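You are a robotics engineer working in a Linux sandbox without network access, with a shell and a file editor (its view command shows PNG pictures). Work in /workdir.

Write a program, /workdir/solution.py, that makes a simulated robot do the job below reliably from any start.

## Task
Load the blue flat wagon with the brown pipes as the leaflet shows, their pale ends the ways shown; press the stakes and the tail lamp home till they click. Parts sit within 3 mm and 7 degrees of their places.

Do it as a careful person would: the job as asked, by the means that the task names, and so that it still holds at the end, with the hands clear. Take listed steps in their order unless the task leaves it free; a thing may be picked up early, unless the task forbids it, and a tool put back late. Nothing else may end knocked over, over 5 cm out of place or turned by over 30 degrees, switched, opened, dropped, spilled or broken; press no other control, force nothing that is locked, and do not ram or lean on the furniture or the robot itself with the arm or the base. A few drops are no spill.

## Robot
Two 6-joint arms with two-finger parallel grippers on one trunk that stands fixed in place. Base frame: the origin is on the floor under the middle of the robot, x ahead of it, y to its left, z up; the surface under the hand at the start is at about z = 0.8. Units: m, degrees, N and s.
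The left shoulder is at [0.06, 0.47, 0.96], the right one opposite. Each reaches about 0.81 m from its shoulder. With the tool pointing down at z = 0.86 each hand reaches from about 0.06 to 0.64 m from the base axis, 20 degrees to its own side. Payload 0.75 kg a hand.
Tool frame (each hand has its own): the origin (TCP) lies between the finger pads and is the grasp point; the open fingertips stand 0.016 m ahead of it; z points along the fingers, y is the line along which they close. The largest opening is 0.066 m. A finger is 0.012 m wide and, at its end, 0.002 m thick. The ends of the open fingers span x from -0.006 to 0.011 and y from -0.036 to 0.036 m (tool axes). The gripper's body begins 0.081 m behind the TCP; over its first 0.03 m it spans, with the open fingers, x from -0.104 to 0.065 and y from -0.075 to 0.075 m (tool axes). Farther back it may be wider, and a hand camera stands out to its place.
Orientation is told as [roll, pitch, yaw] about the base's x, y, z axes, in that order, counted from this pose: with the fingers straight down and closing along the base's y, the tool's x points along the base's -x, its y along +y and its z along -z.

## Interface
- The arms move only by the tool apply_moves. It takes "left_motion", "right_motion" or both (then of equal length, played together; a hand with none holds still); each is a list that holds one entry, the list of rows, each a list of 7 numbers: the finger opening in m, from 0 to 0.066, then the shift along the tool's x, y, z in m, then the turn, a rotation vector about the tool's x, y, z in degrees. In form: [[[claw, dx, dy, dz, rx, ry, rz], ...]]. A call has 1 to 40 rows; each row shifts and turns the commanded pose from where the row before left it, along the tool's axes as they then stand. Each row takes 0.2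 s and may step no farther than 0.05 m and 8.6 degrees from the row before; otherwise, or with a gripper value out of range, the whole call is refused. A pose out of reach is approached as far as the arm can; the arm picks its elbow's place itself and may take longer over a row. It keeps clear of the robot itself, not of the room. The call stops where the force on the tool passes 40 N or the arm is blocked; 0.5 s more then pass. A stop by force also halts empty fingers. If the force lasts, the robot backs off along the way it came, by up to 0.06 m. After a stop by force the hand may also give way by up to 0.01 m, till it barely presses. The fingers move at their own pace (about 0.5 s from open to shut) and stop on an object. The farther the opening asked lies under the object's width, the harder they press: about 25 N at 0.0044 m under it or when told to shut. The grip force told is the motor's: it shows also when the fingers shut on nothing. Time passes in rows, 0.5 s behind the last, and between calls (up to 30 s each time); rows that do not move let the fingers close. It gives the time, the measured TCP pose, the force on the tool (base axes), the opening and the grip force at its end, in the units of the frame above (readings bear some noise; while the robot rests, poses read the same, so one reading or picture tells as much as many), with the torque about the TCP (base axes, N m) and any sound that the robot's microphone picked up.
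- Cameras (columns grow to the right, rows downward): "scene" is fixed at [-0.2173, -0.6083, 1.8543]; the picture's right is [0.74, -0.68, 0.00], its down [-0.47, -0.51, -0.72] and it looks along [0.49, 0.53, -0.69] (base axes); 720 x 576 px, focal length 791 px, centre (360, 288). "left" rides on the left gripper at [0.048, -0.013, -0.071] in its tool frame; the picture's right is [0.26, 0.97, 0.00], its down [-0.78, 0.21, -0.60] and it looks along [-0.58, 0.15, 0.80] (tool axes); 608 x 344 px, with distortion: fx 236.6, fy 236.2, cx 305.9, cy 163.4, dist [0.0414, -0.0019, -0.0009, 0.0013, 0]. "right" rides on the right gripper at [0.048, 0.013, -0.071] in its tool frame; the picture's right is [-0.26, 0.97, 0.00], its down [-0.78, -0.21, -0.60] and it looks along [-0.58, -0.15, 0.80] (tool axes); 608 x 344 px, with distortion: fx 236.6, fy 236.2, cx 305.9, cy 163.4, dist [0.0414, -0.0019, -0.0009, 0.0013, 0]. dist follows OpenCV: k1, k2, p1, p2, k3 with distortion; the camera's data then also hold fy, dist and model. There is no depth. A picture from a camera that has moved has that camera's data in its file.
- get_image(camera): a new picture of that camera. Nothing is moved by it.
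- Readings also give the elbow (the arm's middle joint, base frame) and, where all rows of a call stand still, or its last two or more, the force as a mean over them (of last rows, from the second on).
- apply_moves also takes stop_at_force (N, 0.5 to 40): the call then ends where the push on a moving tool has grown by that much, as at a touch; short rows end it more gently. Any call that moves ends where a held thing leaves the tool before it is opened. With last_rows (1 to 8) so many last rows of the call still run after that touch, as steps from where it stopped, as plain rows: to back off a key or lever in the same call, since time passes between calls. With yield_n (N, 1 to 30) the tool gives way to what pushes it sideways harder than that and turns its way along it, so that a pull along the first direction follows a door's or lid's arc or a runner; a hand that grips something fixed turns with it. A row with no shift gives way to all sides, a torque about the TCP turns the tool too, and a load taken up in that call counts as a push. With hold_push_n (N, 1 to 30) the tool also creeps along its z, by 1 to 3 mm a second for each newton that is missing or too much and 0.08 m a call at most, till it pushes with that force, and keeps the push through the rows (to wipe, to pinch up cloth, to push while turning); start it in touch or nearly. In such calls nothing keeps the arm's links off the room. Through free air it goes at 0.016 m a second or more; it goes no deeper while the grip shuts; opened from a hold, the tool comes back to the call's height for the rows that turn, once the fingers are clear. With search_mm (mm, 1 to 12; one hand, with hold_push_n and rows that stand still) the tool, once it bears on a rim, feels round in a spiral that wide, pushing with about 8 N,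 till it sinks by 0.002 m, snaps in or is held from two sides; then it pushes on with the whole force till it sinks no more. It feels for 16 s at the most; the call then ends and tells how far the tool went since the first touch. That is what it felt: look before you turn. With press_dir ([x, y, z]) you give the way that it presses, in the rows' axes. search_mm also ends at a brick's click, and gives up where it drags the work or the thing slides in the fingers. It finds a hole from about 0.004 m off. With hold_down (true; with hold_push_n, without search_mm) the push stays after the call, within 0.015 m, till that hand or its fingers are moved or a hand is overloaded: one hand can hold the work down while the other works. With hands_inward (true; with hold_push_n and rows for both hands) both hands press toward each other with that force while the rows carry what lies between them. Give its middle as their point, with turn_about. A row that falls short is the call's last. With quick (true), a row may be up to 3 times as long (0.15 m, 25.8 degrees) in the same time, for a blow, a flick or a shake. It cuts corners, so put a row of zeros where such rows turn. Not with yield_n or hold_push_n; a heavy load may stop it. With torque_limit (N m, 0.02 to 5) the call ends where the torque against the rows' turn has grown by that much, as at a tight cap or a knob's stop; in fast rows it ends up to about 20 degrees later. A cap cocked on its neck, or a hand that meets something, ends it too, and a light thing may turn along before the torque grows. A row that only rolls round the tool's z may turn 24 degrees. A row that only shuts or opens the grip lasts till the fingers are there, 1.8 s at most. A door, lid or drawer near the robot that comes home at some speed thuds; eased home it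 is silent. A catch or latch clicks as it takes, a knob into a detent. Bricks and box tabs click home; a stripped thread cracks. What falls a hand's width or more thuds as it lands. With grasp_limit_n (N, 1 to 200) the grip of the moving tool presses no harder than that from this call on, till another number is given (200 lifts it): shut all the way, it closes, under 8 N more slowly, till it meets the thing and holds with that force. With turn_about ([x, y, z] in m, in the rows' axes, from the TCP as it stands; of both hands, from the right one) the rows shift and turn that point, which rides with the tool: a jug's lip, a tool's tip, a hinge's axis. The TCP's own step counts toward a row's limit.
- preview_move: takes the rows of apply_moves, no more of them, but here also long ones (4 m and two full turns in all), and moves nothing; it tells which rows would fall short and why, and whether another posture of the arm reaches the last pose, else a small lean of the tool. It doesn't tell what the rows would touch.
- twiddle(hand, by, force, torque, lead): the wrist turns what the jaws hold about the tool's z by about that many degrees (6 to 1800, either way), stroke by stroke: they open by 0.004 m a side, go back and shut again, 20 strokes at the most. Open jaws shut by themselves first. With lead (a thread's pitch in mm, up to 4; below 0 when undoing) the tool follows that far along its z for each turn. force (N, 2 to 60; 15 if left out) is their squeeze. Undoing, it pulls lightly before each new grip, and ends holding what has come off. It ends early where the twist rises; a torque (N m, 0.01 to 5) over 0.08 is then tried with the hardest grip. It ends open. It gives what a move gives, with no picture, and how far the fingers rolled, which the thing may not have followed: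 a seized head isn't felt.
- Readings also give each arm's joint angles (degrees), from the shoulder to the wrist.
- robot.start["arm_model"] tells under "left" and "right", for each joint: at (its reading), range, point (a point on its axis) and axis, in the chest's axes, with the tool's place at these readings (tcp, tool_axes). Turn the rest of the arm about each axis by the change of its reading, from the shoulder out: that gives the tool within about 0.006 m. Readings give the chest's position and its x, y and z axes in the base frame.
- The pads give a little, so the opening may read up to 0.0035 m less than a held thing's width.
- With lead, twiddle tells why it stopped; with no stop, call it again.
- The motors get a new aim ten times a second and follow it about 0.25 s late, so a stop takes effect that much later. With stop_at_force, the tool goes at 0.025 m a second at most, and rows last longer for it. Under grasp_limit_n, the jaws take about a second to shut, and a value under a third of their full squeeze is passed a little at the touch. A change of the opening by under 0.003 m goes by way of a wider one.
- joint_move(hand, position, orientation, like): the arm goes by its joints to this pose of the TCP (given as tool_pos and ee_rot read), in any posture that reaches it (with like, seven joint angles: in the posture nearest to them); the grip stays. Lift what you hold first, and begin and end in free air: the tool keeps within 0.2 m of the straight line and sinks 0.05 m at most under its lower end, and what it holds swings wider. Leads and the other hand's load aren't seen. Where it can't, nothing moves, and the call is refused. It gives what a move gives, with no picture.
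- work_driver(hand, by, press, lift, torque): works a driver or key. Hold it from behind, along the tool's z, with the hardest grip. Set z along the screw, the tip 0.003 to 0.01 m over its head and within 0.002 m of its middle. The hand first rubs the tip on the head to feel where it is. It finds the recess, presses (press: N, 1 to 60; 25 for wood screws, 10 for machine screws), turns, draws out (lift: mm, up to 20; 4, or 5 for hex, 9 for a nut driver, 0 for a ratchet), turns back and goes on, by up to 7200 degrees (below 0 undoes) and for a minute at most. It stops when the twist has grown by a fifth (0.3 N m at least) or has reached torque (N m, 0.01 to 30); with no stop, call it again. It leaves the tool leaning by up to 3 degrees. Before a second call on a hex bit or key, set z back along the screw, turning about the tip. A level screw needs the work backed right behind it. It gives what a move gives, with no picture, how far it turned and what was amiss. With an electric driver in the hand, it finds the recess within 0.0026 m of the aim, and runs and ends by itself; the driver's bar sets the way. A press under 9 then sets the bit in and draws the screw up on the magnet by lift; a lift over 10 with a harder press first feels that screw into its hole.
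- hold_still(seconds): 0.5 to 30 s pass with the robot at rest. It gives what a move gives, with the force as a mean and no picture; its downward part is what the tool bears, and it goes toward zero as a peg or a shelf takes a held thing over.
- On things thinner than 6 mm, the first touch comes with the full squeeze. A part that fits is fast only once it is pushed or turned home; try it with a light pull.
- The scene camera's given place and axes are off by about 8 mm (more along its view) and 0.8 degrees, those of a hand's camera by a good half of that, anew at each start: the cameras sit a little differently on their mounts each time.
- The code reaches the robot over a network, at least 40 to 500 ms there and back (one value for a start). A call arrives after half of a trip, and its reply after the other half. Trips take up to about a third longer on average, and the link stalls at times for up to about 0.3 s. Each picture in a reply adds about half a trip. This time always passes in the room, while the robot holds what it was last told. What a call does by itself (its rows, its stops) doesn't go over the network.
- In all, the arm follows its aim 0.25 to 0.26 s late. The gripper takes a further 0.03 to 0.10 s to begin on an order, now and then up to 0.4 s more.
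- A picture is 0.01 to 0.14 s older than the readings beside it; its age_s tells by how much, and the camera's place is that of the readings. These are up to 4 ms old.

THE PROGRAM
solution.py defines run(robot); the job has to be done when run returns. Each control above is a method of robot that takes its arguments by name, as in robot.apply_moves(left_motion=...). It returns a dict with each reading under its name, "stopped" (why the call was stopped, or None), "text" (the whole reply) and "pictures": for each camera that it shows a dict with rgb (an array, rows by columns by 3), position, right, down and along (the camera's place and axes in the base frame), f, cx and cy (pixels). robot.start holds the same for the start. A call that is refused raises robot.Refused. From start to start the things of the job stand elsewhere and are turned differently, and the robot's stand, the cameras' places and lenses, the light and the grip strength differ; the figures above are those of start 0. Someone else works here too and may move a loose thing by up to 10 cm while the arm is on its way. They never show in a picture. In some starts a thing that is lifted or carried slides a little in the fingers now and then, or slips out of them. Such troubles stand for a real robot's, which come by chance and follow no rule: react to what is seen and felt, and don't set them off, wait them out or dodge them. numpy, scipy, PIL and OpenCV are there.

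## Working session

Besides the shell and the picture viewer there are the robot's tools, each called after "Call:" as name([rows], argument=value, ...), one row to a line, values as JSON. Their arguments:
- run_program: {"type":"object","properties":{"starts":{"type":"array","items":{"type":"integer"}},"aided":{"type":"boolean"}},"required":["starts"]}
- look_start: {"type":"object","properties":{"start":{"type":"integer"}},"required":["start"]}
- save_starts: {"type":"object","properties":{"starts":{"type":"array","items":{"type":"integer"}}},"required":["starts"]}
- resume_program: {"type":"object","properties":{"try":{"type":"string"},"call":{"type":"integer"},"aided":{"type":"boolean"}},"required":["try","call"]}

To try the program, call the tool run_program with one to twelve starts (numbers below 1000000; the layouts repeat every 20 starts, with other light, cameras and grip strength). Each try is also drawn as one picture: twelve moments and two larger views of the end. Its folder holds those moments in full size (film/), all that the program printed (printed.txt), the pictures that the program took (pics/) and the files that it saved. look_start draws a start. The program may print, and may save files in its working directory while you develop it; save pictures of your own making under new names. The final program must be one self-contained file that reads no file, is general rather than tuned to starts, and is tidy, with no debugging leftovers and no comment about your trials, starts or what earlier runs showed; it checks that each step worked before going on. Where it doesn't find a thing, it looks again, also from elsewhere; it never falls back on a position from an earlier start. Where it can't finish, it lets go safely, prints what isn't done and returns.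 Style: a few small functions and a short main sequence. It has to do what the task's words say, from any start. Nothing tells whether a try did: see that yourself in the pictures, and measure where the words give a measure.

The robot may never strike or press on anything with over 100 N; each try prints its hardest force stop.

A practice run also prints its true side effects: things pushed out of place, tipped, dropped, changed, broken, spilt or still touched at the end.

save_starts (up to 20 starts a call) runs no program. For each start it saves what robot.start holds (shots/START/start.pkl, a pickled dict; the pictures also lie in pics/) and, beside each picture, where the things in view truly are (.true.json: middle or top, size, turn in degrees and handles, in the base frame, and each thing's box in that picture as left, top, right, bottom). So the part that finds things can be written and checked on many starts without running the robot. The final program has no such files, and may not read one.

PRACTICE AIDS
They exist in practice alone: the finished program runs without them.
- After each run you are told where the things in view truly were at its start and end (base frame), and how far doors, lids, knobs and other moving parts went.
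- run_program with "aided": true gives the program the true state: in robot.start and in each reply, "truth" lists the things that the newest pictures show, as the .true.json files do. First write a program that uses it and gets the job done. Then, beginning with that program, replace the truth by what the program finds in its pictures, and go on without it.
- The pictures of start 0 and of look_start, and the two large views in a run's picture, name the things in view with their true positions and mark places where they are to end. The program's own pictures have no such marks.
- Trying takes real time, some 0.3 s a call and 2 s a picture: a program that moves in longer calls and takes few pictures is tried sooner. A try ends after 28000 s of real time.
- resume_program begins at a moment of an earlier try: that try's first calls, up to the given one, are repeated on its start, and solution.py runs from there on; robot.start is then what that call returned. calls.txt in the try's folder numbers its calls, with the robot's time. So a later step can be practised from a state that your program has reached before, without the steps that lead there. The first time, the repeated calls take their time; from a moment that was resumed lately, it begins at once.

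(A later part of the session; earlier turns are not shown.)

```bash
cd /workdir && cat src/i_handle.py
```

```text
# ---------------------------------------------------------------- taking and placing

IN_PADS = np.array([1, 0, 1, 0, 1, 0])
CHANCE = np.random.default_rng(0)


def glide(arm, *tools, step=4.0, touching=False):
    """Takes the tool through poses along straight lines."""
    legs = [straight(arm, start, end, step) for start, end in zip((arm.tool(), *tools), tools)]
    arm.follow(np.vstack(legs), touching)


def is_holding(arm, kind):
    return kind.width - 4.5 < arm.width < kind.width + 7 and arm.opening == 0


def watch(arm, part, tool, solids):
    """A picture of a part from near the place where the fingers go in."""
    travelling, view, options = arm.opening, copy.deepcopy(arm.last_view), []
    for opening, back, lift in itertools.product((WIDE_OPEN, part.opening()), (90, 60, 32), (0, 35, 80)):
        view.q, view.width = arm.solve(shift(z=lift) @ tool @ shift(z=-back)), opening
        if not np.isnan(view.q[0]) and min(clearance(arm, view.q, solids + part.solids(), width)
                                           for width in (opening, travelling)) > 5:
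            arm.locate(view)
            options.append((part.edges(view, solids, np.eye(4))[1] - 0.004 * (lift + abs(back - 80)), view.q, opening))
    if not options:
        return look_at(arm, part.pose[:3, 3], (150, 190, 230), solids + part.solids())
    _, q, opening = max(options, key=lambda option: option[0])
    travel(arm, q, solids + part.solids())
    arm.grip(opening)
    return arm.look()


def take(bench, move):
    """Looks at the part from close by and grips it."""
    arm, kind, solids = move.arm, move.part.kind, bench.solids(move.part)
    part = Part(kind, move.source)
    view = watch(arm, part, part.pose @ inv(move.hold), solids)
    fit = fit_part([view], part, shift(*part.pose[:3, 3]), (2.5, 2.5, 0.7, 0.7, 0.7, 2.5), solids)
    note("before", kind.name, (fit.pose - part.pose)[:3, 3], fit.share, fit.seen)  # DBG
    note("overlay", view.number, kind.name, fit.pose, None)  # DBG
    if fit.share < 0.4 and not part.is_on_wagon():
        bench.loose.remove(move.part)
        raise Setback(f"the {kind.name} is not where it was")
    part.pose = move.source = fit.pose
    tool = part.pose @ inv(move.hold)
    arm.grip(part.opening())
    travel(arm, arm.solve(tool @ shift(z=-32)), solids + part.solids(), 8)
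    bench.loose.remove(move.part)
    if not close_on(arm, tool) or not is_holding(arm, kind):
        release(arm, part)
        raise Setback(f"the fingers did not get the {kind.name}")
    offset = untwist(inv(arm.tool() @ PADS) @ part.pose @ inv(move.hold) @ PADS)
    arm.hold = PADS @ twist(offset * IN_PADS) @ inv(PADS) @ move.hold
    arm.load = Part(kind, arm.hold)


def close_on(arm, tool):
    """Brings the pads to their place and shuts them, unless something is in the way."""
    glide(arm, tool @ shift(z=-26), tool @ shift(z=-1.5))
    for attempt in range(4):
        left = norm(((arm.tool() - tool) @ PADS)[:3, 3])
        if left < 1.2:
            break
        if left > 5 and attempt:
            note("blocked", left, arm.force)  # DBG
            return False
        glide(arm, tool)
    arm.grip(0)
    note("gripped", arm.width, (arm.tool() @ PADS - tool @ PADS)[:3, 3], arm.force)  # DBG
    return True


def release(arm, part):
    """Takes the pressure off, opens the fingers and backs away."""
    glide(arm, arm.tool(), touching=True)
    arm.grip(part.opening())
    arm.load = None
    glide(arm, arm.tool() @ shift(z=-32))


def see_load(arm, view, solids):
    """Fits the load's pose in the fingers, allowing that it may have slid."""
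    kind, tool = arm.load.kind, arm.tool(view.q)
    arm.locate(view, [arm.side])

    def fit_from(slide, spread):
        part = Part(kind, tool @ PADS @ twist(slide) @ inv(PADS) @ arm.hold)
        return fit_part([view], part, tool @ PADS, spread, solids)

    def merit(fit):
        return fit.support * (1 - 0.25 / max(fit.share, 1e-3))

    fit = fit_from(np.zeros(6), (1, 0.3, 1, 0.4, 1.5, 0.4))
    slid = max((fit_from((x, 0, z, 0, turn, 0), (3, 0.3, 3, 0.4, 6, 0.4))
                for x, z, turn in itertools.product((0, -6, 6), (0, -6, 6), (0, -10, 10))), key=merit)
    show = lambda f: untwist(inv(PADS) @ inv(tool) @ f.pose @ inv(arm.hold) @ PADS)[::2]  # DBG
    note("inhand", show(fit), fit.share, fit.seen, merit(fit), "slid", show(slid), slid.share, merit(slid))  # DBG
    if merit(slid) > merit(fit) + 5 and slid.share > 0.42:
        fit, arm.hold = slid, inv(tool) @ slid.pose
    arm.load.pose = inv(tool) @ fit.pose
    arm.locate(view)
    return Part(kind, fit.pose)


def see_wagon(bench, view, solids):
    """Where the wagon seems to be in a picture that also shows further solids."""
    stakes = [other for other in bench.loaded if other.kind is STAKE]
    fit = fit_wagon(view, bench.solids() + solids, (1, 1, 1, 0.3, 0.3, 0.3), blurs=FINE, stakes=stakes)
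    note("local", untwist(fit.pose), fit.support, fit.share)  # DBG
    return fit.pose


def sight(bench, arm, target):
    """Sees the load in the fingers; returns the pose that a target seems to have from here."""
    if not is_holding(arm, arm.load.kind):
        raise Setback(f"the {arm.load.kind.name} has slipped out of the fingers")
    view = arm.look()
    held = see_load(arm, view, bench.solids())
    wagon = see_wagon(bench, view, held.solids())
    note("overlay", view.number, held.kind.name, held.pose, wagon)  # DBG
    return wagon @ target.pose


def hover(bench, arm, target):
    """Brings the load over its place; returns that place, turned as suits the hand."""
    (cost,), (pose,) = reach_costs(arm, target, bench.solids(), arm.load.pose[None], 2.5)
    if cost >= OUT_OF_REACH:
        raise Setback(f"the {target.kind.name} does not sit right in the fingers")
    travel(arm, arm.solve(shift(z=target.rise()) @ pose @ inv(arm.load.pose)), bench.solids())
    return Part(target.kind, pose)


def miss(arm, goal):
    """How far the load is from a pose, with the height taken at its higher end."""
    ends = arm.load.kind.balls[[0, -1], :3]
    offsets = moved(arm.tool() @ arm.load.pose, ends) - moved(goal, ends)
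    return np.r_[offsets[:, :2].mean(0), offsets[:, 2].max()]


def lower(arm, goal, *heights, step=2.0, touching=True):
    glide(arm, *[shift(z=height) @ goal @ inv(arm.load.pose) for height in heights], step=step, touching=touching)
    note("lower", heights, miss(arm, goal), arm.force)  # DBG
    return miss(arm, goal)


def feed_in(arm, aim, gate, seat):
    """Lowers the load past the height where it meets a hole or a pin, trying a little aside where it catches.

    `aim` sights the pose it is to get; `seat` takes it the rest of the way and tells whether it is home.
    """
    goal = aim()
    for attempt in range(14):
        lower(arm, goal, gate + 7, step=3, touching=False)
        x, y, yaw = CHANCE.normal(size=3) * np.clip(0.25 * (attempt - 1), 0, 0.9)
        goal = aim()
        goal = shift(*goal[:3, 3] + (x, y, 0)) @ spin("z", 0.5 * yaw) @ shift(*-goal[:3, 3]) @ goal
        if lower(arm, goal, gate + 4, gate - 8, step=1.2)[2] < gate - 3.5 and seat(arm, goal):
            return goal
    raise Setback(f"the {arm.load.kind.name} does not go in")


def set_down(arm, goal):
    return lower(arm, goal, 3, -2)[2] < 4


def press_home(arm, goal):
    for height in (-1, -4, -7, -11):
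        if not arm.has_clicked and miss(arm, goal)[2] < 7.5:
            lower(arm, goal, height)
    return arm.has_clicked


def slide(arm, length):
    """Moves a pipe along its grooves until the readings show that it has gone that far."""
    goal = aim = shift(y=length, z=0.7) @ arm.tool()
    for attempt in range(5):
        left = ((goal - arm.tool()) @ PADS)[1, 3]
        if abs(left) < 0.5:
            break
        aim = shift(y=np.clip(left, -1.5, 1.5) * (attempt > 0)) @ aim
        glide(arm, aim, step=1.5, touching=True)
        note("slide", length, ((goal - arm.tool()) @ PADS)[:3, 3], arm.force)  # DBG


def lay_pipe(bench, arm, target):
    lower(arm, sight(bench, arm, target), 20, step=3, touching=False)
    goal = sight(bench, arm, target)
    if lower(arm, goal, 6)[2] < 9:
        lower(arm, goal, -0.5)
    if miss(arm, goal)[2] > 17:
        raise Setback("the pipe does not go in")
    slide(arm, -miss(arm, goal)[1])


def put(bench, arm, target):
    """Puts the load down and lets go of it."""
    target, arm.has_clicked = hover(bench, arm, target), False
    if not target.is_on_wagon():
        lower(arm, target.pose, 10, -0.5)
    elif target.kind is PIPE:
        lay_pipe(bench, arm, target)
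    elif target.kind is SADDLE:
        feed_in(arm, lambda: sight(bench, arm, target), STAKE_TOP + 4 - target.pose[2, 3], set_down)
    else:
        feed_in(arm, lambda: sight(bench, arm, target), SOCKET_TOP - DECK - 0.5, press_home)
    release(arm, target)


def inspect(bench, arm, target):
    """A part as a steep picture shows it, or None if neither arm sees it at its place."""
    is_pipe = target.kind is PIPE
    point, lengths = moved(target.pose, 50 * is_pipe * X[None])[0], (150, 190)

    def effort(viewer):
        return steepest_viewpoint(viewer, point, lengths, bench.solids() + target.solids())[0] + 8 * (viewer is not arm)

    for viewer in sorted(bench.arms, key=effort):
        with contextlib.suppress(Setback):
            bench.make_room(viewer, target.solids())
            view = look_at(viewer, point, lengths, bench.solids() + target.solids())
            held = Part(STAKE, viewer.tool() @ viewer.load.pose).solids() if viewer.load else []
            wagon = see_wagon(bench, view, target.solids() + held)
            solids = [solid.at(wagon) for solid in bench.solids()] + held
            guesses = [wagon @ target.pose @ shift(x=x) for x in range(-24 * is_pipe, 24 * is_pipe + 1, 6)]
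            fit = max((fit_part([view], Part(target.kind, guess), shift(*guess[:3, 3]), (2, 2.5, 1, 1, 1, 2), solids)
                       for guess in guesses), key=lambda fit: fit.support)
            note("inspect", viewer.name, target.kind.name, (inv(wagon) @ fit.pose - target.pose)[:3, 3], (inv(wagon) @ fit.pose - target.pose)[:3, 0] * 57, fit.share, fit.seen)  # DBG
            note("overlay", view.number, target.kind.name, fit.pose, wagon)  # DBG
            if fit.share > 0.35 and fit.seen > 0.25:
                return Part(target.kind, inv(wagon) @ fit.pose)
    return None


# ---------------------------------------------------------------- hooking a saddle with a stake

def sight_ring(bench, arm, saddle):
    """Sees the stake in the fingers and the saddle under it; returns the pose that the saddle seems to have."""
    guess = Part(SADDLE, sight(bench, arm, saddle))
    held = Part(STAKE, arm.tool() @ arm.load.pose)
    fit = fit_part([arm.last_view], guess, shift(*guess.pose[:3, 3]), (1.5, 1.5, 0.3, 0.4, 0.4, 2), bench.solids() + held.solids())
    note("ring", (fit.pose - guess.pose)[:3, 3], fit.share, fit.seen)  # DBG
    note("overlay", arm.last_view.number, "saddle", fit.pose, guess.pose @ inv(saddle.pose))  # DBG
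    if fit.share < 0.25 < fit.seen:
        raise Setback("the saddle is not where it was")
    saddle.pose = saddle.pose @ inv(guess.pose) @ fit.pose
    return fit.pose


def hook(bench, cast):
    """Sets the stake into a ring of the saddle, lifts it and lays it down at its new place."""
    arm, stake = cast.arm, cast.arm.load
    in_ring, spot = inv(cast.hold) @ stake.pose, cast.target.pose
    saddle = inspect(bench, arm, Part(SADDLE, cast.source))
    if not saddle:
        raise Setback("the saddle is not where it was")
    bench.make_room(arm)
    travel(arm, arm.solve(shift(z=24) @ saddle.pose @ in_ring @ inv(stake.pose)), bench.solids() + saddle.solids())
    goal = feed_in(arm, lambda: sight_ring(bench, arm, saddle) @ in_ring, RING_TOP + 5.5, set_down)
    to_tool = in_ring @ inv(stake.pose)
    try:
        arm.load = Part(HOOKED, inv(to_tool))
        glide(arm, *[pose @ to_tool for pose in way_out(shift(z=-1.5) @ goal @ inv(in_ring))], step=2, touching=True)
        travel(arm, arm.solve(shift(z=30) @ spot @ LEANING @ to_tool), bench.solids())
        glide(arm, spot @ LEANING @ to_tool, spot @ to_tool, step=2, touching=True)
    finally:
        arm.load = stake
    glide(arm, shift(z=24) @ spot @ to_tool, step=3)


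def hook_stuck_saddles(bench, arm):
    """Brings the stuck saddles into the open with the stake that the arm holds."""
    for _ in range(5):
        moves = [casts(bench, arm, saddle, arm.load.pose[None], 2.0)[0] for saddle in stuck_saddles(bench)]
        cast = min(moves, key=lambda move: move.cost, default=None)
        if not cast or cast.cost >= OUT_OF_REACH or not is_holding(arm, STAKE):
            break
        note("CAST", arm.name, cast.cost, cast.source[:3, 3], cast.source[:3, 0], cast.target.pose[:3, 3], cast.target.pose[:3, 0])  # DBG
        bench.loose.remove(cast.part)
        try:
            hook(bench, cast)
            bench.loose += filter(None, [inspect(bench, arm, Part(SADDLE, cast.target.pose))])
        except Setback as setback:
            report(setback)
            glide(arm, shift(z=20) @ arm.tool())
        bench.find_missing(cast.source[:3, 3])
        bench.make_room(arm)
```

```bash
cd /workdir && cat src/j_main.py
```

```text
# ---------------------------------------------------------------- the job

def is_in_line(part, home):
    """Whether a part lies at its place on the wagon, or only too far along it."""
    offset = abs(part.pose - home.pose)
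    return home.is_on_wagon() and offset[0, 3] < 4 and offset[2, 3] < 6 and offset[:3, 0].max() < 0.12


def carry(bench, move):
    """Makes a move; after a mishap the hand is freed first."""
    arm = move.arm
    bench.make_room(arm)
    try:
        take(bench, move)
        if move.part.kind is PIPE and is_in_line(move.part, move.target):
            slide(arm, (move.target.pose - move.part.pose)[1, 3])
            release(arm, move.target)
        else:
            glide(arm, shift(z=move.part.rise()) @ arm.tool(), step=6)
            note("lifted", arm.width, arm.force)  # DBG
            if move.part.kind is STAKE:
                hook_stuck_saddles(bench, arm)
            put(bench, arm, move.target)
        arm.failed_holds.clear()
    except Setback:
        free_hand(bench, move)
        raise


def free_hand(bench, move):
    """Puts back what the hand still holds and takes the hand up out of the way."""
    arm, kind = move.arm, move.part.kind
    arm.failed_holds.append(move.hold)
    if arm.load and is_holding(arm, kind):
        glide(arm, shift(z=max(STAKE_TOP + 18 - (arm.tool() @ arm.load.pose)[2, 3], 0)) @ arm.tool())
        for place in [Part(kind, move.source)] + layovers(kind, bench.solids()):
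            with contextlib.suppress(Setback):
                put(bench, arm, place)
                break
    if arm.opening == 0:
        release(arm, move.part)


def hemmed_in(bench, steps):
    """The loose parts that can be taken now but would be hard to take once the wagon is loaded."""
    load, stuck = [solid for step in steps for solid in step.solids()], stuck_saddles(bench)
    return [part for part in bench.loose if part.kind is not STAKE and part not in stuck
            and least_effort(bench, part, bench.solids(part) + load) > AWKWARD / 2]


def clear_away(bench, steps):
    """Moves parts that the load would hem in into the open."""
    waiting = hemmed_in(bench, steps)
    for _ in range(10):
        if not waiting:
            break
        part, others = waiting.pop(0), list(bench.loose)
        last = max(index for index, step in enumerate(steps) if step.kind is part.kind)
        try:
            move = plan(bench, [part], steps[last], steps[:last])
            if move.target is not steps[last]:
                carry(bench, move)
                bench.loose += filter(None, [inspect(bench, move.arm, move.target)])
        except Setback as setback:
            report(setback)
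        bench.find_missing(part.pose[:3, 3])
        waiting += [part for part in hemmed_in(bench, steps) if part not in others]


def outcome(bench, move, tolerance):
    """The part as it lies after a move; stakes and lamp have shown by their click that they are home."""
    target = move.target
    if target.is_on_wagon() and target.kind in (STAKE, LAMP):
        return target
    part = inspect(bench, move.arm, target)
    if not part:
        bench.find_missing(target.pose[:3, 3])
        return target if target.is_on_wagon() and bench.missing(target.kind) else None
    if is_in_line(part, target):
        offset = (part.pose - target.pose)[1, 3]
        return target if abs(offset) < tolerance or target.kind is SADDLE else Part(PIPE, shift(y=offset) @ target.pose)
    return part


def bring_home(bench, home):
    """Brings a part to its place on the wagon, however many moves that takes."""
    for attempt in range(10):
        if not any(part.kind is home.kind for part in bench.loose):
            bench.find_missing(home.pose[:3, 3])
        parts = [part for part in bench.loose if part.kind is home.kind]
        if not parts:
            raise Setback(f"no {home.kind.name} is to be found")
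        move = plan(bench, [part for part in parts if part.is_on_wagon()][:1] or parts, home)
        try:
            carry(bench, move)
        except Setback as setback:
            report(setback)
            bench.find_missing(move.source[:3, 3])
            continue
        part = outcome(bench, move, min(1.4 + 0.2 * attempt, 2.6))
        if part is home:
            return bench.loaded.append(home)
        bench.loose += filter(None, [part])
    raise Setback(f"a {home.kind.name} could not be put in place")


def run(robot):
    robot = Spy(robot)  # DBG
    bench, steps = Bench(robot), leaflet()
    try:
        bench.get_bearings()
        clear_away(bench, steps)
        for home in steps:
            bring_home(bench, home)
    except (Setback, robot.Refused) as problem:
        left_over = ", ".join(step.kind.name for step in steps if step not in bench.loaded)
        print(f"Not finished: {problem}. Still to go on the wagon: {left_over}.")
    with contextlib.suppress(Setback, robot.Refused):
        bench.make_room()
    print(round(robot.t), robot.n, round(time.process_time()))  # DBG
```

```bash
cd /workdir && cat src/e_parts.py src/g_bench.py src/d_scene.py
```

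```text
# ---------------------------------------------------------------- the parts (long axis: x)

UPRIGHT = spin("y", -90)
PADS = shift(3.5, 0, 8)
ROLLS, HALF_TURN = spin("x", np.arange(0, 360, 12)), spin("z", np.array([0, 180]))
# The top of half a saddle, as x and z from its middle: hump, groove and shoulder.
SADDLE_TOP = np.array([(0, 6), (4.4, 6), (19, -3.2), (31, 5.5)])
SADDLE_SIDE, RING_TOP, RING_RADIUS, RING_HOLE = 6.9, 5.8, 7.5, 4.5


def rod(radius, start, end):
    return post(0, 0, radius, start, end).at(spin("y", 90))


def rod_outline(eye, radius, start, end, look, ends=(-1, 1), spacing=3.0):
    """The silhouette of a cylinder round the x axis."""
    facing = np.degrees(np.arctan2(eye[2], eye[1]))
    grazing = np.degrees(np.arccos(min(radius / (norm(eye[1:]) + 1e-9), 1)))
    edges = [line(start * X + radius * out, end * X + radius * out, -out, look, int((end - start) / spacing))
             for out in spin("x", facing + np.array([-grazing, grazing]))[:, :3, 1]]
    for side in ends:
        out = spin("x", np.arange(0, 360, 15))[:, :3, 1]
        rim = (start if side < 0 else end) * X + radius * out
        on_silhouette = (((eye - rim) * out).sum(1) > 0) != (side * (eye - rim)[:, 0] > 0)
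        edges.append(edge(rim, np.cross(X, out), -out - side * X, look)[on_silhouette])
    return np.vstack(edges)


def stake_outline(eye):
    return np.vstack([rod_outline(eye, 3.7, -39, 39, YELLOW, (), 2),
                      rod_outline(eye, 3.4, -39.8, 39.8, YELLOW, spacing=100)])


def pipe_outline(eye):
    out = spin("x", np.degrees(np.arctan2(eye[2], eye[1])) + np.arange(-56, 57, 8))[:, :3, 1]
    return np.vstack([rod_outline(eye, 10.45, -75, 60, BROWN, (-1,), 4),
                      rod_outline(eye, 12.6, 62, 75, WOOD, (1,)),
                      edge(62 * X + 12.6 * out, np.cross(X, out), X, PALE)])


def lamp_outline(eye):
    return np.vstack([rod_outline(eye, 6.7, -12, -5, RED, spacing=1.5),
                      rod_outline(eye, 6.7, 4, 9, RED, spacing=1.5)])


def saddle_outline(eye):
    edges = []
    for end, s in itertools.product((-1, 1), repeat=2):
        profile = SADDLE_TOP if s * eye[1] < SADDLE_SIDE else [(0, -6), (31, -6)]
        edges += [line((end * x0, SADDLE_SIDE * s, z0), (end * x1, SADDLE_SIDE * s, z1), -s * Y, WOOD,
                       int((x1 - x0) / 2.4)) for (x0, z0), (x1, z1) in zip(profile, profile[1:])]
    for x in (-38, 38):
        rim = circle((x, 0, RING_TOP), RING_RADIUS, WOOD, 24)
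        rim[((eye - rim[:, :3]) * rim[:, 6:9]).sum(1) < 0, 2] = -6
        edges += [rim[abs(rim[:, 0]) > 34], circle((x, 0, RING_TOP), RING_HOLE, np.negative(WOOD), 24)]
    return np.vstack(edges)


def marks(colour, weight, xs, ys=0, zs=0):
    """Points of a part that have a colour, or with a weight below zero have not."""
    return colour, weight, np.stack(combinations(xs, ys, zs), -1)


def balls(xs, radius):
    return np.stack(combinations(xs, 0, 0, radius), -1)


def holds(places, leans, depths):
    """Poses of a part in the tool frame, with one of its places between the pads."""
    place, lean, depth = combinations(places, leans, depths)
    return shift(3.5, 0, depth) @ spin("y", lean) @ shift(x=-place)


@dataclass(eq=False)
class Kind:
    name: str
    count: int
    width: float
    solids: list
    balls: np.ndarray
    outline: object
    colours: list
    rests: list          # how it stands or lies on a level place, the usual way first
    turns: np.ndarray    # the turns that leave it as it is
    holds: np.ndarray


STAKE = Kind("stake", 4, 8, [rod(4, -40, 40)], balls(np.linspace(-36, 36, 13), 4), stake_outline,
             [marks("yellow", 1, range(-24, 37, 10)), marks("yellow", -0.5, (-10, 20), (-9, 9))],
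             [shift(z=40) @ UPRIGHT, shift(z=4)], (HALF_TURN[:, None] @ ROLLS).reshape(-1, 4, 4),
             holds((0, 12, 24, 33), np.arange(34, 147, 7), (8, 16.5)))
PIPE = Kind("pipe", 6, 21, [rod(10.5, -75, 62), rod(12.7, 62, 75)],
            np.vstack([balls(np.linspace(-66, 54, 13), 10.5), balls(65, 13)]), pipe_outline,
            [marks("brown", 0.8, range(-68, 58, 18), (-5, 5)), marks("brown", -0.5, (-55, -20, 20, 50), (-18, 18)),
             marks("brown", -0.3, (-84, 71)), marks("wood", 0.2, 69, (-6, 0, 6)), marks("wood", -0.15, -82, (-6, 0, 6))],
            [shift(z=16), shift(z=11.5)], ROLLS,
            holds((-66, -58, -25, -12, 0, 12, 25, 50), np.r_[-50:51:10, 130:231:10], (8, 12)))
SADDLE = Kind("saddle", 4, 14.5, [box((-31, 31), (-7, 7), (-6, -3)), box((-9, 9), (-7, 7), (-6, 4)),
                                *[post(x, 0, 7, -6, RING_TOP) for x in (-38, 38)]],
              balls(np.linspace(-39, 39, 11), 6), saddle_outline,
              [marks("wood", 0.8, range(-28, 29, 8), (-3, 3), 1), marks("wood", 0.2, (-38, 38), (-5.5, 5.5), 1),
               marks("wood", -0.6, (-30, -10, 10, 30), (-14, 14)), marks("wood", -0.3, (-52, 52))],
              [shift(z=6)], HALF_TURN, holds(0, np.arange(120, 241, 5), (11.5, 13, 14.5)))
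LAMP = Kind("lamp", 1, 14, [rod(7, -12, 9), rod(3, 9, 12)], balls((-5, 4), 7), lamp_outline,
            [marks("red", 1, (7, 9), (-3, 3), (-3, 3)), marks("red", -0.6, 8, (-13, 13), (-13, 13))],
            [shift(z=12) @ UPRIGHT, shift(z=7)], ROLLS, holds(3, np.arange(34, 147, 7), (9, 12)))
KINDS = (STAKE, PIPE, SADDLE, LAMP)

# A stake that stands in a saddle's ring and then leans away from the saddle jams there and lifts it.
IN_RING = shift(38, 0, 34.5) @ UPRIGHT
LEANING, HANGING = shift(x=38) @ spin("y", (18, -11)) @ shift(x=-38)
HOOKED = replace(STAKE, turns=np.eye(4)[None],
                 balls=np.vstack([np.c_[moved(pose, kind.balls[:, :3]), kind.balls[:, 3]]
                                  for kind, pose in ((STAKE, IN_RING), (SADDLE, HANGING))]))


@dataclass(eq=False)
class Part:
    kind: Kind
    pose: np.ndarray

    def solids(self):
        return [solid.at(self.pose) for solid in self.kind.solids]

    def balls(self):
        return np.c_[moved(self.pose, self.kind.balls[:, :3]), self.kind.balls[:, 3]]

    def is_on_wagon(self):
        x, y, z = self.pose[:3, 3]
        return abs(x) < 50 and abs(y) < 125 and z > DECK

    def rise(self):
        """How far it has to go straight up to come free."""
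        between_stakes = self.is_on_wagon() and self.kind in (PIPE, SADDLE)
        return max(24.0, between_stakes * (STAKE_TOP + 18 - self.pose[2, 3]))

    def opening(self):
        return self.kind.width + (6 if self.is_on_wagon() or self.kind is SADDLE or self.pose[0, 3] > 80 else 9)

    def edges(self, view, solids, frame):
        """Its outline as a view shows it, in the axes of a frame, and the share that is not hidden."""
        edges = self.kind.outline((inv(self.pose) @ view.pose)[:3, 3])
        seen = view.sees(moved(self.pose, edges[:, :3]), solids + self.solids())
        edges, inside = edges[seen], inv(frame) @ self.pose
        edges[:, :3] = moved(inside, edges[:, :3])
        edges[:, 3:9] = (edges[:, 3:9].reshape(-1, 3) @ inside[:3, :3].T).reshape(-1, 6)
        return edges, seen.mean()


def fit_part(views, part, frame, spread, solids, blurs=COARSE):
    """Fits a part whose pose is as doubtful as `spread` in the axes of `frame`."""
    inside, pose = inv(frame) @ part.pose, frame
    for schedule in (blurs, FINE):
        edges, seen = zip(*[Part(part.kind, pose @ inside).edges(view, solids, pose) for view in views])
        fit = Fit(zip(views, edges), frame, spread, schedule, pose)
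        pose = fit.pose
    fit.pose, fit.seen = pose @ inside, max(seen)
    return fit


def likeness(maps, kind, poses):
    return sum(weight * evidence(maps, colour, moved(poses, points)).mean(-1)
               for colour, weight, points in kind.colours)


def board_tint(views):
    """The board's colour in one camera, from its brightest and greyest pixels."""
    points = np.stack(combinations(*[np.arange(*span, 8) for span in BOARD], 0), -1)
    colour = np.vstack([sample(view.logarithm(), view.project(points[view.sees(points, WAGON + [LEAFLET])]))
                        for view in views])
    tint = -np.diff(colour[colour.sum(1) > np.median(colour.sum(1))], axis=1)
    return np.median(tint[tint.sum(1) < np.percentile(tint.sum(1), 60)], 0)


def candidates(maps, kind, ground):
    """Poses on points of the ground where the colours suit a kind of part, and a bonus for usual ones."""
    colour, _, points = kind.colours[0]
    poses, bonus = [], []
    for rest in kind.rests:
        places = ground[evidence(maps, colour, ground + moved(rest, points).mean(0) * Z) > 0.3]
        yaws = np.zeros(1) if rest[2, 0] > 0.5 else np.arange(0, 180 if kind is SADDLE else 360, 5)
        found = (shift(*places.T)[:, None] @ spin("z", yaws) @ rest).reshape(-1, 4, 4)
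        for point in points[[2, -3]]:
            found = found[evidence(maps, colour, moved(found, point[None])[:, 0]) > 0.15]
        poses.append(found)
        bonus.append(np.full(len(found), 0.15 * (rest[2, 0] > 0.5)))
    return np.concatenate(poses), np.concatenate(bonus)


def search_parts(maps, kind, count, ground, solids):
    """Up to `count` parts of a kind that stand or lie on the given ground."""
    (poses, bonus), parts = candidates(maps, kind, ground), []
    for _ in range(count + 4):
        scores = likeness(maps, kind, poses) + bonus
        poses, bonus, scores = (values[scores > 0.4] for values in (poses, bonus, scores))
        if len(parts) == count or not len(poses):
            break
        part = Part(kind, poses[scores.argmax()])
        centres = part.balls()[:, :3]
        best = sorted(maps, key=lambda colours: -colours.clearness(centres, colours.view.project(centres)).sum())
        fit = fit_part([colours.view for colours in best[:3]], part, shift(*part.pose[:3, 3]),
                       (4, 4, 1, 0.5, 0.5, 5), solids + [solid for other in parts for solid in other.solids()])
        note("found", kind.name, fit.pose[:3, 3], fit.pose[:3, 0], scores.max(), fit.share, fit.seen)  # DBG
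        if fit.share > max(0.3, 1 - scores.max()) and fit.seen > 0.25:
            part.pose = fit.pose
            parts.append(part)
            for colours in maps:
                colours.erase(part.balls()[:, :3], part.balls()[:, 3])
        apart = distance(poses[:, :3, 3], part.solids()) > 5
        poses, bonus = poses[apart], bonus[apart]
    return parts


# ---------------------------------------------------------------- knowing where the parts are

LOOKOUTS = [(-125, -70), (-125, 60), (-135, 200), (-135, 340), (80, 30), (80, -80), (-115, -226), (25, -226)]
FURTHER_LOOKOUTS = [(-140, 470), (-70, -130), (90, -180), (-60, 150), (70, 110), (-50, -300), (70, -290)]
UNSEEN_PARTS = box((-200, 110), (-320, 560), (0, 82))


class Bench:
    """The two arms, and the parts as far as they are known."""

    def __init__(self, robot):
        self.left, self.right = self.arms = Arm(robot, "left"), Arm(robot, "right")
        self.loose, self.loaded = [], []

    def missing(self, kind):
        held = [arm.load for arm in self.arms if arm.load]
        return kind.count - sum(part.kind is kind for part in self.loose + self.loaded + held)

    def solids(self, without=None):
        parts = [part for part in self.loose + self.loaded if part is not without]
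        return FIXTURES + WAGON + [solid for part in parts for solid in part.solids()]

    def make_room(self, arm=None, further_solids=()):
        """Draws back all arms but one."""
        for other in self.arms:
            if other is not arm:
                rest(other, self.solids() + list(further_solids))

    def look_at(self, spots, length):
        """Colour maps of spots on the board, each from the arm on its side."""
        maps = []
        for x, y in sorted(spots, key=lambda spot: spot[1] < -150):
            arm = self.right if y < -150 else self.left
            self.make_room(arm)
            with contextlib.suppress(Setback):
                view = look_at(arm, (x, y, 0), length, self.solids() + [UNSEEN_PARTS])
                maps.append(ColourMap(view, arm.tint, self.solids()))
        return maps

    def search(self, maps):
        """Adds the missing parts that the pictures show."""
        ground = np.stack(combinations(np.arange(-186, 150, 3), np.arange(-330, 560, 3), 0), -1)
        ground = ground[distance(ground + 5 * Z, FIXTURES + WAGON) > 0]
        for colours, part in itertools.product(maps, self.loose + self.loaded):
            colours.erase(part.balls()[:, :3], part.balls()[:, 3])
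        for kind in filter(self.missing, KINDS if maps else ()):
            self.loose += search_parts(maps, kind, self.missing(kind), ground, self.solids())

    def find_missing(self, near):
        """Looks for missing parts, first around a point, then all over the board and from closer by."""
        spots, maps = sorted(LOOKOUTS + FURTHER_LOOKOUTS, key=lambda spot: norm(spot - near[:2])), []
        for length, some in itertools.product((230, 175), (spots[:4], spots[4:9], spots[9:])):
            if any(map(self.missing, KINDS)):
                maps += self.look_at(some, length)
                self.search(maps)

    def get_bearings(self):
        """Each arm finds the wagon, learns its own errors and looks over its side of the board."""
        for arm in self.arms:
            arm.take_command()
        maps = []
        for arm, other, count in ((self.left, self.right, 8), (self.right, self.left, 6)):
            rest(other, self.solids() + [UNSEEN_PARTS] if other.sightings else [])
            views = calibrate(arm, find_wagon(arm, other), self.solids() + [UNSEEN_PARTS], count)
            for view in views:
                arm.locate(view)
            arm.tint = board_tint(views)
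            maps += [ColourMap(view, arm.tint, self.solids()) for view in views]
            maps += self.look_at([spot for spot in LOOKOUTS if (spot[1] < -150) == (arm is self.right)], 230)
        self.search(maps)
        self.find_missing(np.array((-130, 400)))

# ---------------------------------------------------------------- the wagon and its surroundings

BOARD_HEIGHT = 814.0
DECK, SOCKET_TOP, STAKE_TOP = 51.4, 63.0, 132.0
SOCKETS = [(-38, -42), (38, -42), (38, 42), (-38, 42)]
PIN = (0, -99)
BOARD = ((-188, 99), (-314, 560))
CRADLES = [(-162 + 47 * number, -224) for number in range(6)]
LEAFLET = Solid(shift(-19, 342, 128) @ spin("y", 30) @ shift(x=2), (4, 213, 151))
WAGON = [box((-44.5, 44.5), (-111, 111), (36, DECK)), box((-36, 36), (-124, 124), (0, 46)),
         *[post(x, y, 7, DECK, SOCKET_TOP) for x, y in SOCKETS],
         *[box((-32, 32), (y - 6, y + 6), (DECK, 57)) for y in (-42, 42)],
         *[box((-7, 7), (y - 6, y + 6), (DECK, 63)) for y in (-42, 42)],
         post(*PIN, 2, DECK, 63)]
FIXTURES = [box((-230, 900), (-900, 900), (-100, 0)),
            LEAFLET, box((10, 130), (135, 550), (0, 160)),
            *[box((s * 44, s * 57), (-21, 21), (0, 48)) for s in (-1, 1)],
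            *[box((-34, 34), (s * 124, s * 134), (0, 52)) for s in (-1, 1)],
            *[box((x - 13, x + 13), (y + d - 4, y + d + 4), (0, 10)) for x, y in CRADLES for d in (-42, 42)],
            post(121, -231, 9, 0, 205), box((110, 130), (-300, -215), (170, 205)),
            box((100, 128), (-240, -162), (0, 6)), box((108, 138), (-222, -156), (0, 66)),
            box((-115, 5), (-480, -338), (0, 75)),
            box((160, 230), (-110, 150), (0, 110))]


def wagon_outline():
    edges = [circle((*PIN, 52.2), 8, RED)]
    for s in (-1, 1):
        for low, high in ((-105, -55), (-30, 30), (55, 105)):
            edges += [line((s * 41.4, low, DECK), (s * 41.4, high, DECK), s * X, BLUE, 12),
                      line((s * 44.5, low, DECK), (s * 44.5, high, DECK), -s * X, BLUE, 12)]
        edges += [line((-40, s * 108, DECK), (40, s * 108, DECK), s * Y, BLUE, 18),
                  line((-40, s * 111, DECK), (40, s * 111, DECK), -s * Y, BLUE, 18)]
    for x, y in SOCKETS:
        edges += [circle((x, y, SOCKET_TOP), 4.2, DARK), circle((x, y, SOCKET_TOP), 7.5, BLUE)]
    edges += [line((-40, y, DECK), (40, y, DECK), Y, SEAM, 12) for y in range(-100, 101, 10)
              if abs(y) != 40]
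    return np.vstack(edges)


WAGON_OUTLINE = wagon_outline()


def fit_wagon(view, solids, spread, guess=np.eye(4), blurs=COARSE, stakes=()):
    points = moved(guess, WAGON_OUTLINE[:, :3])
    steep = unit(view.pose[:3, 3] - points)[:, 2] > 0.25
    edges = [WAGON_OUTLINE[steep & view.sees(points, [solid.at(guess) for solid in solids])]]
    edges += [stake.edges(view, solids, np.eye(4))[0] for stake in stakes]
    return Fit([(view, np.vstack(edges))], guess, spread, blurs)


def search_wagon(view, centre, reach):
    """Fits the wagon, which may be anywhere within `reach` of a point."""
    colour = view.logarithm()
    colour -= np.median(colour[view.free > 0], 0)
    lit = view.free * (view.rgb.max(2) > 35)
    blue = cv2.GaussianBlur(np.clip((colour[..., 2] - colour[..., 0] - 0.15) / 0.3, 0, 1) * lit, (0, 0), 1.5)
    red = cv2.GaussianBlur(np.clip((colour[..., 0] - colour[..., 1] - 0.4) / 0.3, 0, 1) * lit, (0, 0), 1.5)
    frame = [(x, y, 59) for x in range(-40, 41, 10) for y in (-42, 42)]
    frame += [(x, y, DECK) for x in (-43, 43) for y in range(-100, 101, 25)]
    frame += [(x, y, DECK) for x in (-30, 0, 30) for y in (-110, 110)]
    planks = [(x, y, DECK) for x in (-25, 0, 25) for y in (-90, -65, -20, 0, 20, 65, 90)]
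    span = np.arange(-reach, reach + 1, 6)
    x, y, z, yaw = combinations(centre[0] + span, centre[1] + span, (-20, 0, 20), np.arange(-12, 13, 4))
    poses = shift(x, y, z) @ spin("z", yaw)
    poses = poses[sample(blue, view.project(moved(poses, np.array(frame[6:12])))).mean(1) > 0.15]
    if not len(poses):
        return None
    score = sum(weight * sample(image, view.project(moved(poses, np.array(points))), cv2.BORDER_CONSTANT).mean(1)
                for image, points, weight in ((blue, frame, 1), (blue, planks, -1), (red, [(*PIN, 53)], 0.15)))
    fits = []
    for guess in poses[np.argsort(-score)[:6]]:
        for tilt in ((0, 0), (5, 0), (-5, 0), (0, 5), (0, -5)):
            fit = fit_wagon(view, (), (20, 20, 20, 5, 5, 5), guess @ shift(z=DECK) @ twist((0, 0, 0, *tilt, 0)) @ shift(z=-DECK))
            fits.append(fit_wagon(view, (), (20, 20, 20, 5, 5, 5), fit.pose, FINE))
    best = max(fits, key=lambda fit: fit.support * fit.share)
    note("search", untwist(best.pose), best.support, best.share, score.max())  # DBG
    return best if best.support > 60 and best.share > 0.35 else None
```

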